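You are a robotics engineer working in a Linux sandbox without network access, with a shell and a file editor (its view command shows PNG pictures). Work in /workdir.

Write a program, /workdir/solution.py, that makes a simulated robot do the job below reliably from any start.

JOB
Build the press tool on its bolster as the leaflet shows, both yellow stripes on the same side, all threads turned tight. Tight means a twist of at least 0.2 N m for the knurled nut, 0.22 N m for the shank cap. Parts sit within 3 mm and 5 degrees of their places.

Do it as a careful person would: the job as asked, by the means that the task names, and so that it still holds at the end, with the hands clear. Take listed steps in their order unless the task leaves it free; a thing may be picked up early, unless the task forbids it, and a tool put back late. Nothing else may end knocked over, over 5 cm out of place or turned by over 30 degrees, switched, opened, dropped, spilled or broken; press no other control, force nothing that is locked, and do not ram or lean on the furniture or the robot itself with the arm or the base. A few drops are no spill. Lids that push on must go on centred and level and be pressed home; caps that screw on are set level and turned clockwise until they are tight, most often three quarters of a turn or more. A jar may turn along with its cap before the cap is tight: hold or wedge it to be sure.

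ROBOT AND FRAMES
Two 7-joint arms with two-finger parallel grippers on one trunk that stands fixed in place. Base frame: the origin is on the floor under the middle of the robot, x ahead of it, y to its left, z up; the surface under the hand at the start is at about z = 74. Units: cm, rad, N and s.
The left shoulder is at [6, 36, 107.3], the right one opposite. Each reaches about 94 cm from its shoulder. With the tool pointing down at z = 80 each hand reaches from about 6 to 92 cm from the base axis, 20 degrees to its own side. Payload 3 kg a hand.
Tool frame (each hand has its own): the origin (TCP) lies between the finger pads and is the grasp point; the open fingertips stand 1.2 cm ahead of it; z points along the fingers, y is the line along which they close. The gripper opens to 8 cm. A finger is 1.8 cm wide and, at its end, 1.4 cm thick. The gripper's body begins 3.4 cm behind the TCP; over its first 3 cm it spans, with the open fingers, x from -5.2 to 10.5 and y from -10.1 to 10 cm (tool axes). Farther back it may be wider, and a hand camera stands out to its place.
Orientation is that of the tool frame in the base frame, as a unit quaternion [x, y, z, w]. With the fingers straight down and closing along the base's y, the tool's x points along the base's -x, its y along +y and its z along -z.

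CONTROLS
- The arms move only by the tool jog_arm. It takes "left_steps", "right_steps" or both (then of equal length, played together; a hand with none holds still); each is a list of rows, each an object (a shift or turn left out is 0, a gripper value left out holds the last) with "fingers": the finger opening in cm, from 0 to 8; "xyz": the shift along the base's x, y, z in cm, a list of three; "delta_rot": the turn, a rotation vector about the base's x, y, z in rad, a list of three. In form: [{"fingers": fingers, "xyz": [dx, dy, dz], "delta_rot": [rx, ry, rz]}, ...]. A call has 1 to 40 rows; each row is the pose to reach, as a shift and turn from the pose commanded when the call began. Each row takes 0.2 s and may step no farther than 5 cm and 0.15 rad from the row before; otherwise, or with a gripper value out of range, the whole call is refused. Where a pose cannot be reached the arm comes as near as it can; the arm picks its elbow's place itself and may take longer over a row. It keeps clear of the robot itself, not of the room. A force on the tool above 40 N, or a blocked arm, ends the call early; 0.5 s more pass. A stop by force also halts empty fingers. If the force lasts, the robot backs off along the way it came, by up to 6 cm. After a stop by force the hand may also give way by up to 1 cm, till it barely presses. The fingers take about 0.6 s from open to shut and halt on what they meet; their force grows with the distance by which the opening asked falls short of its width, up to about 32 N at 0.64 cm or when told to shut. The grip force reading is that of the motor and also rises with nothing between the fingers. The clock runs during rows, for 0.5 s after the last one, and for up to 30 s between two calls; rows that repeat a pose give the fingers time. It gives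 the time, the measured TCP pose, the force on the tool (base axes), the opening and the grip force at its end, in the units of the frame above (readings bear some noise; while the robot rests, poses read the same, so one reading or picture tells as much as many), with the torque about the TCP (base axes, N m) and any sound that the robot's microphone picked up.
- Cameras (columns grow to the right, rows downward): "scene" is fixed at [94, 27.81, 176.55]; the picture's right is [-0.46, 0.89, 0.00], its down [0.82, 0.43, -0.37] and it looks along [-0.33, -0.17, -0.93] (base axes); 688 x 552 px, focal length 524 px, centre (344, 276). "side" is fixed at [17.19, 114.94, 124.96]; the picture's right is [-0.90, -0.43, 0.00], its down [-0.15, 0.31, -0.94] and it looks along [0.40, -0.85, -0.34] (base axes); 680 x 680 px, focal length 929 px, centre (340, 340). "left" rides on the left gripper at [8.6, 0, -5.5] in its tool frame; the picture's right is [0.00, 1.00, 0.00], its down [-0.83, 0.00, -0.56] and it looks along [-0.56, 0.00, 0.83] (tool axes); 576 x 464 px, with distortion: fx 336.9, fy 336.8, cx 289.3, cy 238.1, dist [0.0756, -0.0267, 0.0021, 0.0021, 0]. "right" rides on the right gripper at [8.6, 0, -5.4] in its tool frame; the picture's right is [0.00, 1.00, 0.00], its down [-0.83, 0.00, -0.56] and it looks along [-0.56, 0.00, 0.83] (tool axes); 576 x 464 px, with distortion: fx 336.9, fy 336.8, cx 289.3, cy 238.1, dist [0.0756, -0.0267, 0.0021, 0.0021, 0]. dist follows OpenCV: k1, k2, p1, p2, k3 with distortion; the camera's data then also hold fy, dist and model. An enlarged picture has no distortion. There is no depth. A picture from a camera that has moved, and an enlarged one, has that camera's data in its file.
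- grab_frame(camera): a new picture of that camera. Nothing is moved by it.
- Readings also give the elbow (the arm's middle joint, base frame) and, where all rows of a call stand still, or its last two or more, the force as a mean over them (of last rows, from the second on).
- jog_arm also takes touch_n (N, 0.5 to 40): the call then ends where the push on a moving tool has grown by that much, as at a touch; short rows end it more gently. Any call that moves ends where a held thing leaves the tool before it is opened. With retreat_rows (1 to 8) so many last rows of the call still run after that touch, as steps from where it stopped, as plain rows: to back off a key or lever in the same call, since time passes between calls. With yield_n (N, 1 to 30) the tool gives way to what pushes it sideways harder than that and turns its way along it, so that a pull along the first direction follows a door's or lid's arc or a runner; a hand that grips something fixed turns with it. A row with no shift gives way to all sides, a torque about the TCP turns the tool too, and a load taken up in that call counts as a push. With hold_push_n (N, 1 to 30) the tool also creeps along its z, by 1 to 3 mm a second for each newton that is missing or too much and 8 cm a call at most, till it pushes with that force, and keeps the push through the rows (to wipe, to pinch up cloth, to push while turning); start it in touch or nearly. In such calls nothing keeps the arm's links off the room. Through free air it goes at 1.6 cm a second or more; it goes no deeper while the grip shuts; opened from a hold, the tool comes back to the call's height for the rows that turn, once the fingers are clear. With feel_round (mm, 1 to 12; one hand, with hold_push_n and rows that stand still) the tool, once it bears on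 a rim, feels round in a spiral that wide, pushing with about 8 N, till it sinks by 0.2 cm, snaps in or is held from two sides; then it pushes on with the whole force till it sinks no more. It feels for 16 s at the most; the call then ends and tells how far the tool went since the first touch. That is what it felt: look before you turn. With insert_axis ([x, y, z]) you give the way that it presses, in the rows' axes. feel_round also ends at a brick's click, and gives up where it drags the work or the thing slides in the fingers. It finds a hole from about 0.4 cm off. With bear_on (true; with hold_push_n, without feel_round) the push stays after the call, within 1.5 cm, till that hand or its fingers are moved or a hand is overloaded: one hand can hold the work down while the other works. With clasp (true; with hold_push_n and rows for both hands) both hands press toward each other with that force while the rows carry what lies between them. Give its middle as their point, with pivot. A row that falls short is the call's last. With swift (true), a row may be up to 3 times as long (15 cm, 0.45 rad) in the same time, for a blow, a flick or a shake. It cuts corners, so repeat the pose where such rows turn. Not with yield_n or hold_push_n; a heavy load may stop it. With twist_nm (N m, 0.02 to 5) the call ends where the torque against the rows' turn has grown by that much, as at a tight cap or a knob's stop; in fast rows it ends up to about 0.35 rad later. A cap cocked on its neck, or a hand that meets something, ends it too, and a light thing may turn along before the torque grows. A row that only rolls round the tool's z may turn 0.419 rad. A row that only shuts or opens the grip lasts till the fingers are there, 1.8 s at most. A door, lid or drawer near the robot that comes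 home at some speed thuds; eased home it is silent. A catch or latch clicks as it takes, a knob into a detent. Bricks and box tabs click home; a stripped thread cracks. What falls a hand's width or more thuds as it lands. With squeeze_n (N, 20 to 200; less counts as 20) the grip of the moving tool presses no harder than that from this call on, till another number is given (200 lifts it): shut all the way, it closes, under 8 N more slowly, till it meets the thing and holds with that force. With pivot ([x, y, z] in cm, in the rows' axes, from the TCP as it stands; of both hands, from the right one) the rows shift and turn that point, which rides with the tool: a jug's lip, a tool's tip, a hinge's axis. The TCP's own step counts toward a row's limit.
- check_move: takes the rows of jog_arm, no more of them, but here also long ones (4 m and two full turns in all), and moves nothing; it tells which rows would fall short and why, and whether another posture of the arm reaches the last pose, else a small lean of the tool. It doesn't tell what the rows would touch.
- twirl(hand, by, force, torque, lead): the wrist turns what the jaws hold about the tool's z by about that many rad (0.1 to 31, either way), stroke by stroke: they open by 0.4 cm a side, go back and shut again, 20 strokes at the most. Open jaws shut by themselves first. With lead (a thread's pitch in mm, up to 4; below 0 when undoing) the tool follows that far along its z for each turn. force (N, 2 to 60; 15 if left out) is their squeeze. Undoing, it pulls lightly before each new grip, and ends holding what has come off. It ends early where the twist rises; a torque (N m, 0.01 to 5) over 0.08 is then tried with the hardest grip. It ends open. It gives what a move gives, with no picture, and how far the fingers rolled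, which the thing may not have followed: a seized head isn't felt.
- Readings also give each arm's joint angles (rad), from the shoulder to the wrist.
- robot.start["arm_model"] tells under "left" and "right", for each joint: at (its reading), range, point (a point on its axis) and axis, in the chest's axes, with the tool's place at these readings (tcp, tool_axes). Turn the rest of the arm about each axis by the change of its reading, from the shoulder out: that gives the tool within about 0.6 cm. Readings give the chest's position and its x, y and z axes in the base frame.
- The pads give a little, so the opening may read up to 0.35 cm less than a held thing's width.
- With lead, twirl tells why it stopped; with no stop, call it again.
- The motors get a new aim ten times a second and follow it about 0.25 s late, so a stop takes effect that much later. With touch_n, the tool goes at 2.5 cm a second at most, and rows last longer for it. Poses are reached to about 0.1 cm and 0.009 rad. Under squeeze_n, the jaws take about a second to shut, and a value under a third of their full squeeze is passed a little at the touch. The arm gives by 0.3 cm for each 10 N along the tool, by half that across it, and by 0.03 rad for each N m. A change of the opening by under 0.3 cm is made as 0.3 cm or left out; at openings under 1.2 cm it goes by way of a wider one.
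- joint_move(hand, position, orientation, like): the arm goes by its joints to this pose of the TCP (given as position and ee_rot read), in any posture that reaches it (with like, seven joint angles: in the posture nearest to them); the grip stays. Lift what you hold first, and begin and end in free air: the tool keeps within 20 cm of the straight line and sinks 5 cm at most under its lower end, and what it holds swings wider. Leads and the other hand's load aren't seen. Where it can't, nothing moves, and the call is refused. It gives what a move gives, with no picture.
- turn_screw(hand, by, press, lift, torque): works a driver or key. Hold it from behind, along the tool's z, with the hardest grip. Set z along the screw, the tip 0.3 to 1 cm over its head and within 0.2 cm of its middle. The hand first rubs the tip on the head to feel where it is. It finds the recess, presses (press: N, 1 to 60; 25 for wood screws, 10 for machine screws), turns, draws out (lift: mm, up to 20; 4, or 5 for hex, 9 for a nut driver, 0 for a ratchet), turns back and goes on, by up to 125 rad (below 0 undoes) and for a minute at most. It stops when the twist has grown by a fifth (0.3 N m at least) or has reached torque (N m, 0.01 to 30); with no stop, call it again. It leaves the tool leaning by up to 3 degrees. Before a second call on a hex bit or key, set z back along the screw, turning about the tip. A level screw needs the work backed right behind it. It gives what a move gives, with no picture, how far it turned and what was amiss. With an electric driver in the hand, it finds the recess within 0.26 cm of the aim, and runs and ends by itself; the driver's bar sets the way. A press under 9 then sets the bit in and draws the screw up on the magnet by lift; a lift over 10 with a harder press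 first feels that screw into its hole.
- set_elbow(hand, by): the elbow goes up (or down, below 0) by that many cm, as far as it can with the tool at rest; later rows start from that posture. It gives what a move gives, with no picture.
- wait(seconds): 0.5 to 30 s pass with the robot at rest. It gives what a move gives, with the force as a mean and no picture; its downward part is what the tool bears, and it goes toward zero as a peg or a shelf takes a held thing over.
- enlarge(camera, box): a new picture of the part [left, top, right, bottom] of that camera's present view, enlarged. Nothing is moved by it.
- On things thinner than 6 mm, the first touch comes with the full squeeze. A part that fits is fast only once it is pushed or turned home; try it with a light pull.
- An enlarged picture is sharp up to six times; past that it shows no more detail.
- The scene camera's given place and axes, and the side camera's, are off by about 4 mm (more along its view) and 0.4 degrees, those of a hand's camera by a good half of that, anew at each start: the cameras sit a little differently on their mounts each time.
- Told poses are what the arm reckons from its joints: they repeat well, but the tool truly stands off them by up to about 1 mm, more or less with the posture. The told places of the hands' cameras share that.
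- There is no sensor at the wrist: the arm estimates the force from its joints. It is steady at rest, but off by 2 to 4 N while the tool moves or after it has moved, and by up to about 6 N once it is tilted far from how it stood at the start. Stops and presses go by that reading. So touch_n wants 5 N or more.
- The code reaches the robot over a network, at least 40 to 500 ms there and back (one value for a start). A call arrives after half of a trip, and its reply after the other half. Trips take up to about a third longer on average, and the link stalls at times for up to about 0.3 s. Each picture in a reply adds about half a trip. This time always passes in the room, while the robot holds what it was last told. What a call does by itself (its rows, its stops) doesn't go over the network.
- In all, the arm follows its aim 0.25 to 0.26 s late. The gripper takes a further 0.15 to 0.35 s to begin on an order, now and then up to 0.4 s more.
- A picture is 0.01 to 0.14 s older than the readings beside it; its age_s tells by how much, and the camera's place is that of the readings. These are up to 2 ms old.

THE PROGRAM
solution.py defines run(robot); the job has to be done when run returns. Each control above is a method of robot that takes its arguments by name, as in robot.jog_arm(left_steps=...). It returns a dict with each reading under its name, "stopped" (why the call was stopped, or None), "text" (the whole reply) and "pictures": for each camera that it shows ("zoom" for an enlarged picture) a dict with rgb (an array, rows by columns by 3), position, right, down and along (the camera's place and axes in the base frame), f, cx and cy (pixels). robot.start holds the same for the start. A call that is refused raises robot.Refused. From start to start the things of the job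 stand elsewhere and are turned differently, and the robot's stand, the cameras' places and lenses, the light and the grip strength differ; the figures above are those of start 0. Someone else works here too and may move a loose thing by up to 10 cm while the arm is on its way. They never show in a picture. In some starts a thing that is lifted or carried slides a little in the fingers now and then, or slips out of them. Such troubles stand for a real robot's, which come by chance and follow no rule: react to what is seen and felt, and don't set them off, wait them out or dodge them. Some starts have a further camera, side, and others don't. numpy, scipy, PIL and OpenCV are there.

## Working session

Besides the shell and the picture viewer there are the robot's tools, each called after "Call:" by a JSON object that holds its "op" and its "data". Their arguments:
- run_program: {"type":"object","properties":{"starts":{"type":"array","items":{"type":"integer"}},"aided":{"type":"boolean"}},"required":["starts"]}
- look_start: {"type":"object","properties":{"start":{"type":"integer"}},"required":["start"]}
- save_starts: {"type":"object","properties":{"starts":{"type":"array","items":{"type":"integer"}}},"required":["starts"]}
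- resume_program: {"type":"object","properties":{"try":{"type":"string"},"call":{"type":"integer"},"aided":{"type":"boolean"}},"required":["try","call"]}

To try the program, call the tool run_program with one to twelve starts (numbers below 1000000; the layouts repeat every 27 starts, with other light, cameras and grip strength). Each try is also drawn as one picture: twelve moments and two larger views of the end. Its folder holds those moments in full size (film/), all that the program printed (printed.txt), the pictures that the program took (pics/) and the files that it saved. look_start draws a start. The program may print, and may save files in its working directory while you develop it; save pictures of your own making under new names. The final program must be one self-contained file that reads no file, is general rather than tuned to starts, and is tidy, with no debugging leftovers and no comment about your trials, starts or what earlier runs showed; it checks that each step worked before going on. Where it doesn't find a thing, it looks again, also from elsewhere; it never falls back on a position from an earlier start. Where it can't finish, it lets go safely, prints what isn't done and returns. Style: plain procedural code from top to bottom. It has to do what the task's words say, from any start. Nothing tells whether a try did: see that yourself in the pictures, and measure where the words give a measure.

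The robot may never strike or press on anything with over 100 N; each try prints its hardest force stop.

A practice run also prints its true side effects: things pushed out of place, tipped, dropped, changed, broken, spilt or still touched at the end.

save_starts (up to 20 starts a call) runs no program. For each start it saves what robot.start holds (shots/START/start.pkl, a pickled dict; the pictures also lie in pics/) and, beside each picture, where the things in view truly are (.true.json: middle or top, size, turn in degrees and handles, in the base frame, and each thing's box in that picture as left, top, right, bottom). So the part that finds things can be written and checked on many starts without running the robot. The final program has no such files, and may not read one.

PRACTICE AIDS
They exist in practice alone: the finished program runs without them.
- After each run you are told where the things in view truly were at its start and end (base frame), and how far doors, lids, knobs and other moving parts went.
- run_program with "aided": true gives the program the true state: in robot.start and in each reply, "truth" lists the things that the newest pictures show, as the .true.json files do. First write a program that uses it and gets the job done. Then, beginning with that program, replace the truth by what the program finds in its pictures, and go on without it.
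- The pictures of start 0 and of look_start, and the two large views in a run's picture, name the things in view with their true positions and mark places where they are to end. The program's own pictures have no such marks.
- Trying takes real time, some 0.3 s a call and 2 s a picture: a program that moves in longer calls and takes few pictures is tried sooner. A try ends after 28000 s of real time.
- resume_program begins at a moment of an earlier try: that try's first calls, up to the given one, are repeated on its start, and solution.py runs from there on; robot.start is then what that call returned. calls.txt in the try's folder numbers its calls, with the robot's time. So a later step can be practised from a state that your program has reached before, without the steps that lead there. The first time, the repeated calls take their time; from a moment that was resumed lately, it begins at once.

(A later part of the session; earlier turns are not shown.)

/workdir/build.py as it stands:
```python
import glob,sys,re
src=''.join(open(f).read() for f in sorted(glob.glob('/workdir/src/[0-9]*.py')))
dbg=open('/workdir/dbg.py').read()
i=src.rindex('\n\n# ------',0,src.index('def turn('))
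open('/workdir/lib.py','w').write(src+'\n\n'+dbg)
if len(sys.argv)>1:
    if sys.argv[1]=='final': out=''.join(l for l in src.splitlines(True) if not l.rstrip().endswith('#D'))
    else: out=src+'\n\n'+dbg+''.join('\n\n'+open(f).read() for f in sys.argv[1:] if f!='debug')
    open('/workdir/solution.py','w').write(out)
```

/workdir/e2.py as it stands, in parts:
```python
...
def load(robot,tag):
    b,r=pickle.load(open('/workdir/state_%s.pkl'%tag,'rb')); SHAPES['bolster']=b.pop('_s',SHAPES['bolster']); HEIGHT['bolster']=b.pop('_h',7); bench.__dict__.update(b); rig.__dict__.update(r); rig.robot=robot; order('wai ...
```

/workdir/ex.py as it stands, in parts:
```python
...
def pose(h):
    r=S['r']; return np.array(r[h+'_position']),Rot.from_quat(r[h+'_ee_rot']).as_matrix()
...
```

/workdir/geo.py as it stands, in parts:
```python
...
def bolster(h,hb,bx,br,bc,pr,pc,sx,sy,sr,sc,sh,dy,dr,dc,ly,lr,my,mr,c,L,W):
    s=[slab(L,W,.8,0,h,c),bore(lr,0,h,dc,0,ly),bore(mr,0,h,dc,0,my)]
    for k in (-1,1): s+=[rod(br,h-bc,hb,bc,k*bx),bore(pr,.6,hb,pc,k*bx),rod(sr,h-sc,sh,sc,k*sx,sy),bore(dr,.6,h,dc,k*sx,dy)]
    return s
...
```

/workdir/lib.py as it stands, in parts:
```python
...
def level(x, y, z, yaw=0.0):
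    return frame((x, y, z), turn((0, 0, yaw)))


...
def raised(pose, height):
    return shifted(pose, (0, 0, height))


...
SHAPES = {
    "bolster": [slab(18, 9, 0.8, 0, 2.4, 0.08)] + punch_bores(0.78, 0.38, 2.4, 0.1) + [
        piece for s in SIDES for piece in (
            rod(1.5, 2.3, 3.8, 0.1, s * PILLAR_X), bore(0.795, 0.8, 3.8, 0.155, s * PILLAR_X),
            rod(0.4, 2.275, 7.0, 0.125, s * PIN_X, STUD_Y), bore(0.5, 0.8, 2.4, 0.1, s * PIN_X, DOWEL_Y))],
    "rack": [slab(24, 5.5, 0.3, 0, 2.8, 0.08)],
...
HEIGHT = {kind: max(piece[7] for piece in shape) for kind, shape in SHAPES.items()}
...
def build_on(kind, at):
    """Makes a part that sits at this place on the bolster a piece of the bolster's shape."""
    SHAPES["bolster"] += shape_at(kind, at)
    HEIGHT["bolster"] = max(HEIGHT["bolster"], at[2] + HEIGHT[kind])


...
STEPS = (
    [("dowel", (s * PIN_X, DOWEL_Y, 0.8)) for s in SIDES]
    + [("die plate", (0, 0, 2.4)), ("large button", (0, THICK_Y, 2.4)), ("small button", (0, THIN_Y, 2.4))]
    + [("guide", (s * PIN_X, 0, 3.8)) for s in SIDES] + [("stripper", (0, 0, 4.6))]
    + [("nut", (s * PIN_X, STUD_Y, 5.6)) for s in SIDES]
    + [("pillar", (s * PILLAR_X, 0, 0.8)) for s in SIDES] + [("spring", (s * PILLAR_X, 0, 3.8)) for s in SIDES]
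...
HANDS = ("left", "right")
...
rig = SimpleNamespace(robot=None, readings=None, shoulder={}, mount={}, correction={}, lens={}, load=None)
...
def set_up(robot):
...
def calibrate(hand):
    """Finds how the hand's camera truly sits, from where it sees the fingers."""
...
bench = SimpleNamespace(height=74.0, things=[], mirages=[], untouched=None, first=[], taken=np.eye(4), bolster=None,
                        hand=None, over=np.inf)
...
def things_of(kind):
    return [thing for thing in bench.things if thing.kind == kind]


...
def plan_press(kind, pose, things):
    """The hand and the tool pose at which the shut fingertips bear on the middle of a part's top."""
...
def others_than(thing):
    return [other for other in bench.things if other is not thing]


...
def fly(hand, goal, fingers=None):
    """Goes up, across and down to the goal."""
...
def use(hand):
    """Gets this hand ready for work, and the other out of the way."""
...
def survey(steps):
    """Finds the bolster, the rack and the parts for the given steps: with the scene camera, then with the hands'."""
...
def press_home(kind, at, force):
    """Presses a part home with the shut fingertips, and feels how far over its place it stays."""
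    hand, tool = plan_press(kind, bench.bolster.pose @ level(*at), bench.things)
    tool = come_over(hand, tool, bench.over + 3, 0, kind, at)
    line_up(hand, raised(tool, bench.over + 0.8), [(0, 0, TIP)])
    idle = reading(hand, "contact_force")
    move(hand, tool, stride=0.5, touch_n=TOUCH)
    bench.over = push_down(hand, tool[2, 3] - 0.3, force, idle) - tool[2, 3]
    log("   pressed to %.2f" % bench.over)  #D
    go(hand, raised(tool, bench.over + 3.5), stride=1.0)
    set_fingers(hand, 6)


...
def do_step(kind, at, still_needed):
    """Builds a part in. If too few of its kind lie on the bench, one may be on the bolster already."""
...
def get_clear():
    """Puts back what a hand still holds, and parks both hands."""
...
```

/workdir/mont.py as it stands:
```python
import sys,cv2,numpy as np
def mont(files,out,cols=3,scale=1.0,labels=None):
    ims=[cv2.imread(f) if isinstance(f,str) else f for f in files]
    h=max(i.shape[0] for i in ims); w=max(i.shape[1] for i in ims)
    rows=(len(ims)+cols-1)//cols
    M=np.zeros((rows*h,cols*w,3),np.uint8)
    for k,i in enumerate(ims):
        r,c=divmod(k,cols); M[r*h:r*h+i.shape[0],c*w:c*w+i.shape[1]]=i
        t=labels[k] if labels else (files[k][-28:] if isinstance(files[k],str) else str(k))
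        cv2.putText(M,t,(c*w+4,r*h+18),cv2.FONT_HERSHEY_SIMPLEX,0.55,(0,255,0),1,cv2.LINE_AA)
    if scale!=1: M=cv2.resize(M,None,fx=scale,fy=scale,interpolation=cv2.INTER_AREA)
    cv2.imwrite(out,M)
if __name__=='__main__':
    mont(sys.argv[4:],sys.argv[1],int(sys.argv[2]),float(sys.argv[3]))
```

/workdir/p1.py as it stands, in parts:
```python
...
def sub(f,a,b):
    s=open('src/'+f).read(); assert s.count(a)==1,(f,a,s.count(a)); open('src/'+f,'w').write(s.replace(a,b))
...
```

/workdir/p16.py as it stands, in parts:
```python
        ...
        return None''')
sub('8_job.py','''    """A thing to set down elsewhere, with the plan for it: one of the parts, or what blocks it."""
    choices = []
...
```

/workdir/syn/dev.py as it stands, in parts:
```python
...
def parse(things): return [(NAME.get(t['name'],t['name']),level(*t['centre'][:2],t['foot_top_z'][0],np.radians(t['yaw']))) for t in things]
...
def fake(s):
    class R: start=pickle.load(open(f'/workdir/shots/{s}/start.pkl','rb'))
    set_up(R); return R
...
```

View /workdir/v/a.jpg

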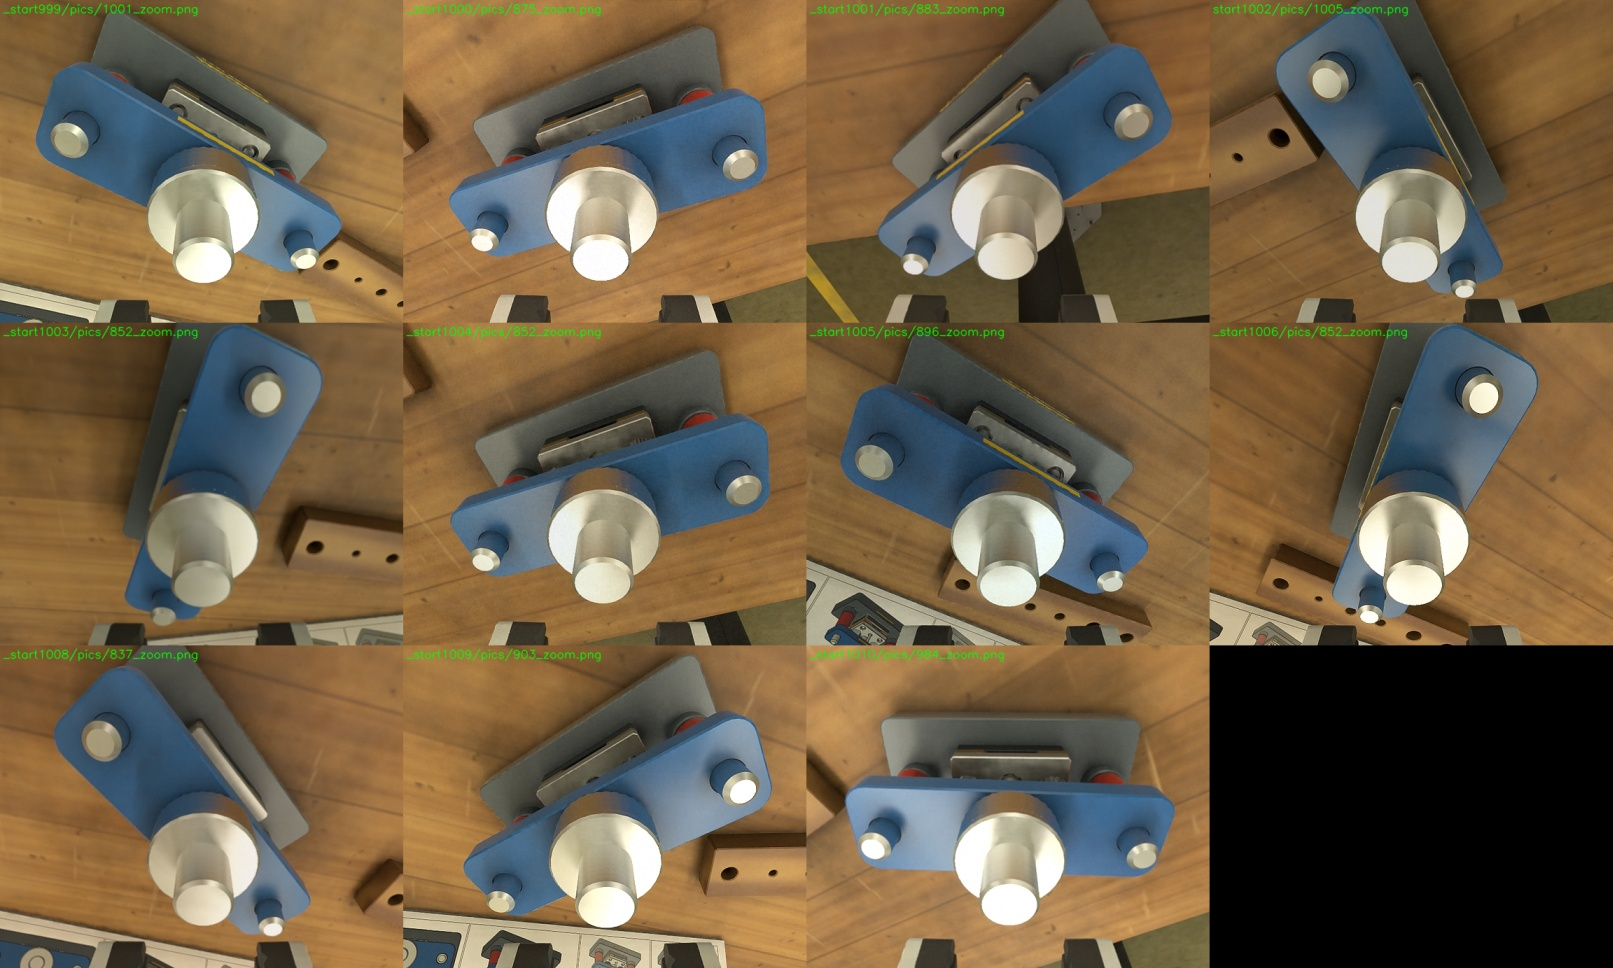

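```bash
cd /workdir && cat > ends.py <<'E'
import sys,glob,re,os
nuts,caps=[],[]
for d in sorted(glob.glob('runs/%s_*'%sys.argv[1]),key=lambda s:int(s.split('start')[1])):
    pics=sorted(glob.glob(d+'/pics/*_zoom.png'),key=lambda s:int(os.path.basename(s).split('_')[0]))
    k=run=0; after=[]
    for l in open(d+'/calls.txt'):
        if 'enlarge' in l:
            if run>=25: after.append((k,run))
            k+=1; run=0
        else: run+=1
    print(d,len(pics),k,[r for _,r in after])
    if len(after)>=3: nuts.append(pics[after[-2][0]]); caps.append(pics[after[-1][0]])
os.system('python3 mont.py v/a.jpg 4 0.62 '+' '.join(nuts)); os.system('python3 mont.py v/b.jpg 4 0.5 '+' '.join(caps))
E
python3 ends.py 064
```

```text
runs/064_start999 205 205 [25, 83, 66, 56]
runs/064_start1000 162 162 [66, 66, 53]
runs/064_start1001 184 184 [60, 62, 47]
runs/064_start1002 166 166 [26, 26, 71, 100, 56]
runs/064_start1003 159 159 [72, 65, 41]
runs/064_start1004 170 170 [62, 60, 46]
runs/064_start1005 186 186 [65, 75, 53]
runs/064_start1006 183 183 [68, 62, 49]
runs/064_start1007 354 354 [70, 74]
runs/064_start1008 159 159 [55, 58, 40]
runs/064_start1009 182 182 [84, 70, 61]
runs/064_start1010 186 186 [28, 55, 66, 46]
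```

View /workdir/v/a.jpg

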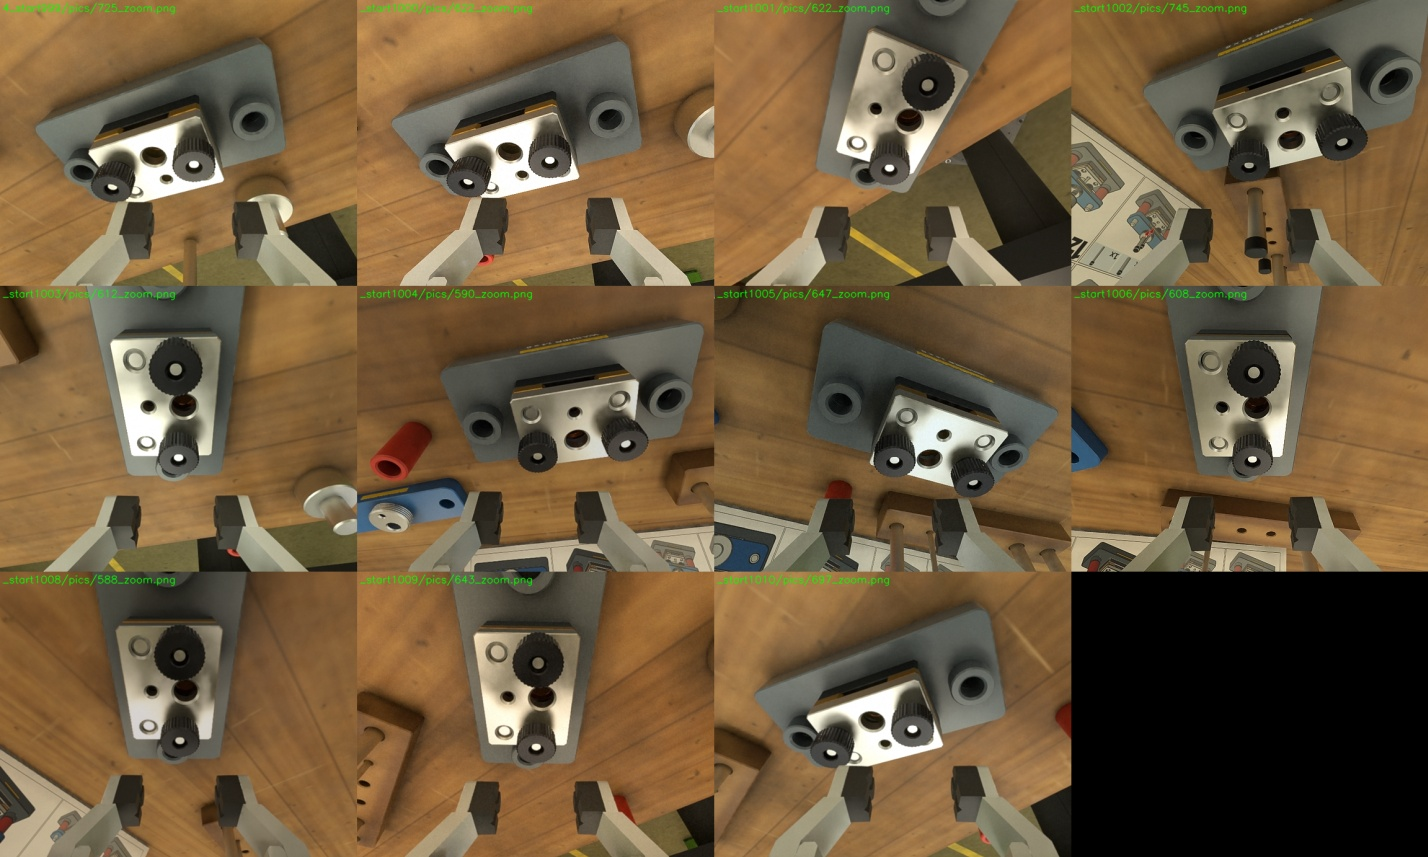

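```bash
cd /workdir && cat > p23.py <<'E'
from p1 import *
sub('8_job.py','''        hand, tool = plan_press(kind, bench.bolster.pose @ level(*at), bench.things)
        use(hand)
        fly(hand, raised(tool, 7), fingers=8)
''','''        hand, tool = plan_press(kind, raised(bench.bolster.pose @ level(*at), 7), bench.things)
        use(hand)
        fly(hand, tool, fingers=8)
''')
E
python3 p23.py; cat > e18.py <<'E'
def run(robot):
    import pickle
    set_up(SimpleNamespace(start=pickle.load(open('/workdir/shots/1007/start.pkl','rb')))); rig.robot=robot; rig.readings=robot.start
    for kind,at in STEPS[:12]: build_on(kind,at)
    get_clear()
    for h in HANDS: calibrate(h)
    bench.bolster=SimpleNamespace(kind='bolster',pose=level(71.2,-3.3,74,np.radians(-63))); bench.things=[bench.bolster]
    survey(STEPS[13:])
    print([t.kind for t in bench.things])
    do_step(*STEPS[12],2); print('first spring on')
    del SHAPES['bolster'][-2:]
    do_step(*STEPS[12],1); print('first spring seen again')
    try: do_step(*STEPS[13],1)
    except Trouble as t: print(t)
    get_clear()
E
python3 build.py e18.py; python3 - <<'E'
import pickle
from lib import *
print(open('t_plan.py').read()[:1800])
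E
```

```text
from dev import *
import time,sys,copy
S0=list(SHAPES['bolster'])
for s in map(int,sys.argv[1:]):
    SHAPES['bolster'][:]=S0; HEIGHT['bolster']=7
    fake(s%27); bench.things=[SimpleNamespace(kind=k,pose=T) for k,T in pickle.load(open(f'lay/{s}.pkl','rb'))]; bench.bolster=[t for t in bench.things if t.kind=='bolster'][0]; out=[]; t0=time.time()
    tl=lambda h,T:int(round(np.degrees(np.arcsin(-T[2,0]))))
    for kind,at in STEPS:
        seat=bench.bolster.pose@level(*at); goal=raised(seat,.8*(kind in SUNK))
        try:
          for k in range(6):
            parts=[t for t in bench.things if t.kind==kind]
            if not parts: break
            p,th=min([(plan_carry(kind,t.pose,goal,others_than(t)),t) for t in parts],key=lambda x:x[0].total if x[0] else 1e9)
            if p:
                if p.total>4.5: out.append('%s:%s%d(%.0f)'%(kind,p.hand[0],tl(p.hand,p.pick),p.total))
                bench.things=others_than(th); break
            th,p=plan_detour(parts,goal); out.append('DETOUR %s %s%d w%.1f o%.1f(%.0f)'%(th.kind,p.hand[0],tl(p.hand,p.pick),p.width,norm(p.grip[:2,3]),p.total)); th.pose=p.goal
          if kind in PITCH:
            h,T,st=plan_strokes(kind,seat,bench.things)
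            if st<2.9 or tl(h,T): out.append('turn %s %s%d %.1f'%(kind,h[0],tl(h,T),st))
          if kind in PUSH_FITS:
            h,T=plan_press(kind,seat,bench.things)
            if tl(h,T): out.append('press %s %d'%(kind,tl(h,T)))
        except Trouble as e: out.append('FAIL '+str(e))
        build_on(kind,at)
    print(s,'%.0fs'%(time.time()-t0),', '.join(out),flush=True)
```

Call:
{"op": "save_starts", "data": {"starts": [1007]}}

```text
shots/1007: start.pkl, pics/000_scene.true.json, pics/000_right.true.json, pics/000_left.true.json, pics/000_side.true.json
```

Call:
{"op": "resume_program", "data": {"try": "064_start1007", "call": 670, "aided": true}}

```text
start 1007: the program ran to its end; ended at 1337 s after 80 calls; force stops 0; side effects: pt spring0 on the floor; picture: runs/066_start1007/film.png
truly, at the start (base frame, cm): die set bolster middle [71.2, -3.3, 77.5], turned -60.0 degrees; guide pillar middle [79.8, 32.7, 80.5], turned -97.0 degrees; dowel pin middle [78.8, 23.9, 77.1], turned -97.0 degrees; strip guide middle [91.8, 25.6, 74.4], turned 133.0 degrees; urethane spring middle [48.7, -15.7, 76.5], turned 75.0 degrees; guide pillar middle [79.3, 28.2, 80.5], turned -97.0 degrees; dowel pin middle [78.3, 20.4, 77.1], turned -97.0 degrees; strip guide middle [57.6, 22.2, 74.4], turned -50.0 degrees; urethane spring middle [63.3, -18.6, 76.5], turned -165.0 degrees; die plate middle [67.4, 15.9, 74.7], turned -82.0 degrees; stripper plate middle [68.2, -49.3, 74.5], turned 171.0 degrees; punch plate middle [78.7, -35.8, 75.4], turned -91.0 degrees; small die button middle [84.0, 2.5, 74.7], turned 85.0 degrees; thin punch middle [77.9, 16.8, 78.7], turned -97.0 degrees; large die button middle [52.9, 27.6, 74.7], turned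 -90.0 degrees; thick punch middle [77.4, 12.8, 78.7], turned -97.0 degrees
truly, at the end (base frame, cm): die set bolster middle [71.2, -3.3, 77.5], turned -63.0 degrees; guide pillar middle [68.1, 2.7, 80.5], turned -113.0 degrees; dowel pin middle [68.6, -1.7, 77.1], turned 178.0 degrees; strip guide middle [72.5, -5.7, 78.2], turned -63.0 degrees; urethane spring middle [19.3, -27.7, 1.4], turned 114.0 degrees; guide pillar middle [74.3, -9.4, 80.5], turned -94.0 degrees; dowel pin middle [71.0, -6.5, 77.1], turned -133.0 degrees; strip guide middle [70.0, -0.9, 78.2], turned -63.0 degrees; urethane spring middle [68.1, 2.6, 80.3], turned -148.0 degrees; die plate middle [71.2, -3.4, 77.1], turned -63.0 degrees; stripper plate middle [71.3, -3.3, 79.1], turned -63.0 degrees; punch plate middle [78.7, -35.8, 75.4], turned -91.0 degrees; small die button middle [70.2, -3.9, 77.1], turned 52.0 degrees; thin punch middle [77.9, 16.8, 78.7], turned -97.0 degrees; large die button middle [72.0, -3.0, 77.1], turned -92.0 degrees; thick punch middle [77.4, 12.8, 78.7], turned -97.0 degrees
['leaflet', 'bolster', 'punch plate', 'rack', 'cap', 'spring', 'thick punch', 'thin punch']
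first spring on
first spring seen again
no spring is to be seen
```

```bash
cd /workdir && grep "seated" runs/066_start1007/log.txt; cat > t_look.py <<'E'
from dev import *
S0=list(SHAPES['bolster']); bad=[]
for s in range(27):
    SHAPES['bolster'][:]=S0; HEIGHT['bolster']=7
    fake(s%27); bench.things=[SimpleNamespace(kind=k,pose=T) for k,T in pickle.load(open(f'lay/{s}.pkl','rb'))]; bench.bolster=things_of('bolster')[0]
    for kind,at in STEPS:
        seat=bench.bolster.pose@level(*at)
        if things_of(kind): bench.things=others_than(things_of(kind)[0])
        for name,z in (('look',7),('press',0)):
            try: plan_press(kind,raised(seat,z),bench.things)
            except Trouble: bad.append((name,kind))
        build_on(kind,at)
import collections; print(collections.Counter(bad))
E
timeout 560 python3 t_look.py
```

```text
[3] seated spring [ 68.11   2.66  77.46 -62.62] d [-0.    0.   -0.33 -0.01 -0.03 -0.  ] q 0.13 rt 2086
[9] seated spring [ 68.13   2.7   77.73 -62.66] d [-0.   -0.   -0.07  0.14 -0.02 -0.  ] q 0.89 rt 2137
[11] seated spring [ 68.13   2.67  77.76 -62.65] d [ 0.   -0.   -0.04  0.14  0.02 -0.  ] q 0.92 rt 2142
[13] seated spring [ 68.14   2.68  77.75 -62.65] d [ 0.   -0.   -0.05  0.13 -0.   -0.  ] q 0.91 rt 2146
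[15] seated spring [ 74.37  -9.44  77.42 -62.71] d [-0.    0.   -0.39  0.01  0.01 -0.  ] q 0.14 rt 2151
Counter({('press', 'guide'): 54, ('press', 'spring'): 54})
```

```bash
cd /workdir && python3 build.py final; rm -rf src_bak7; cp -r src src_bak7; cp solution.py final_v3.py; awk 'length>120' solution.py; python3 -c "import ast;ast.parse(open('solution.py').read())"; diff final_v2.py final_v3.py
```

```text
1448c1448
<         hand, tool = plan_press(kind, bench.bolster.pose @ level(*at), bench.things)
---
>         hand, tool = plan_press(kind, raised(bench.bolster.pose @ level(*at), 7), bench.things)
1450c1450
<         fly(hand, raised(tool, 7), fingers=8)
---
>         fly(hand, tool, fingers=8)
```

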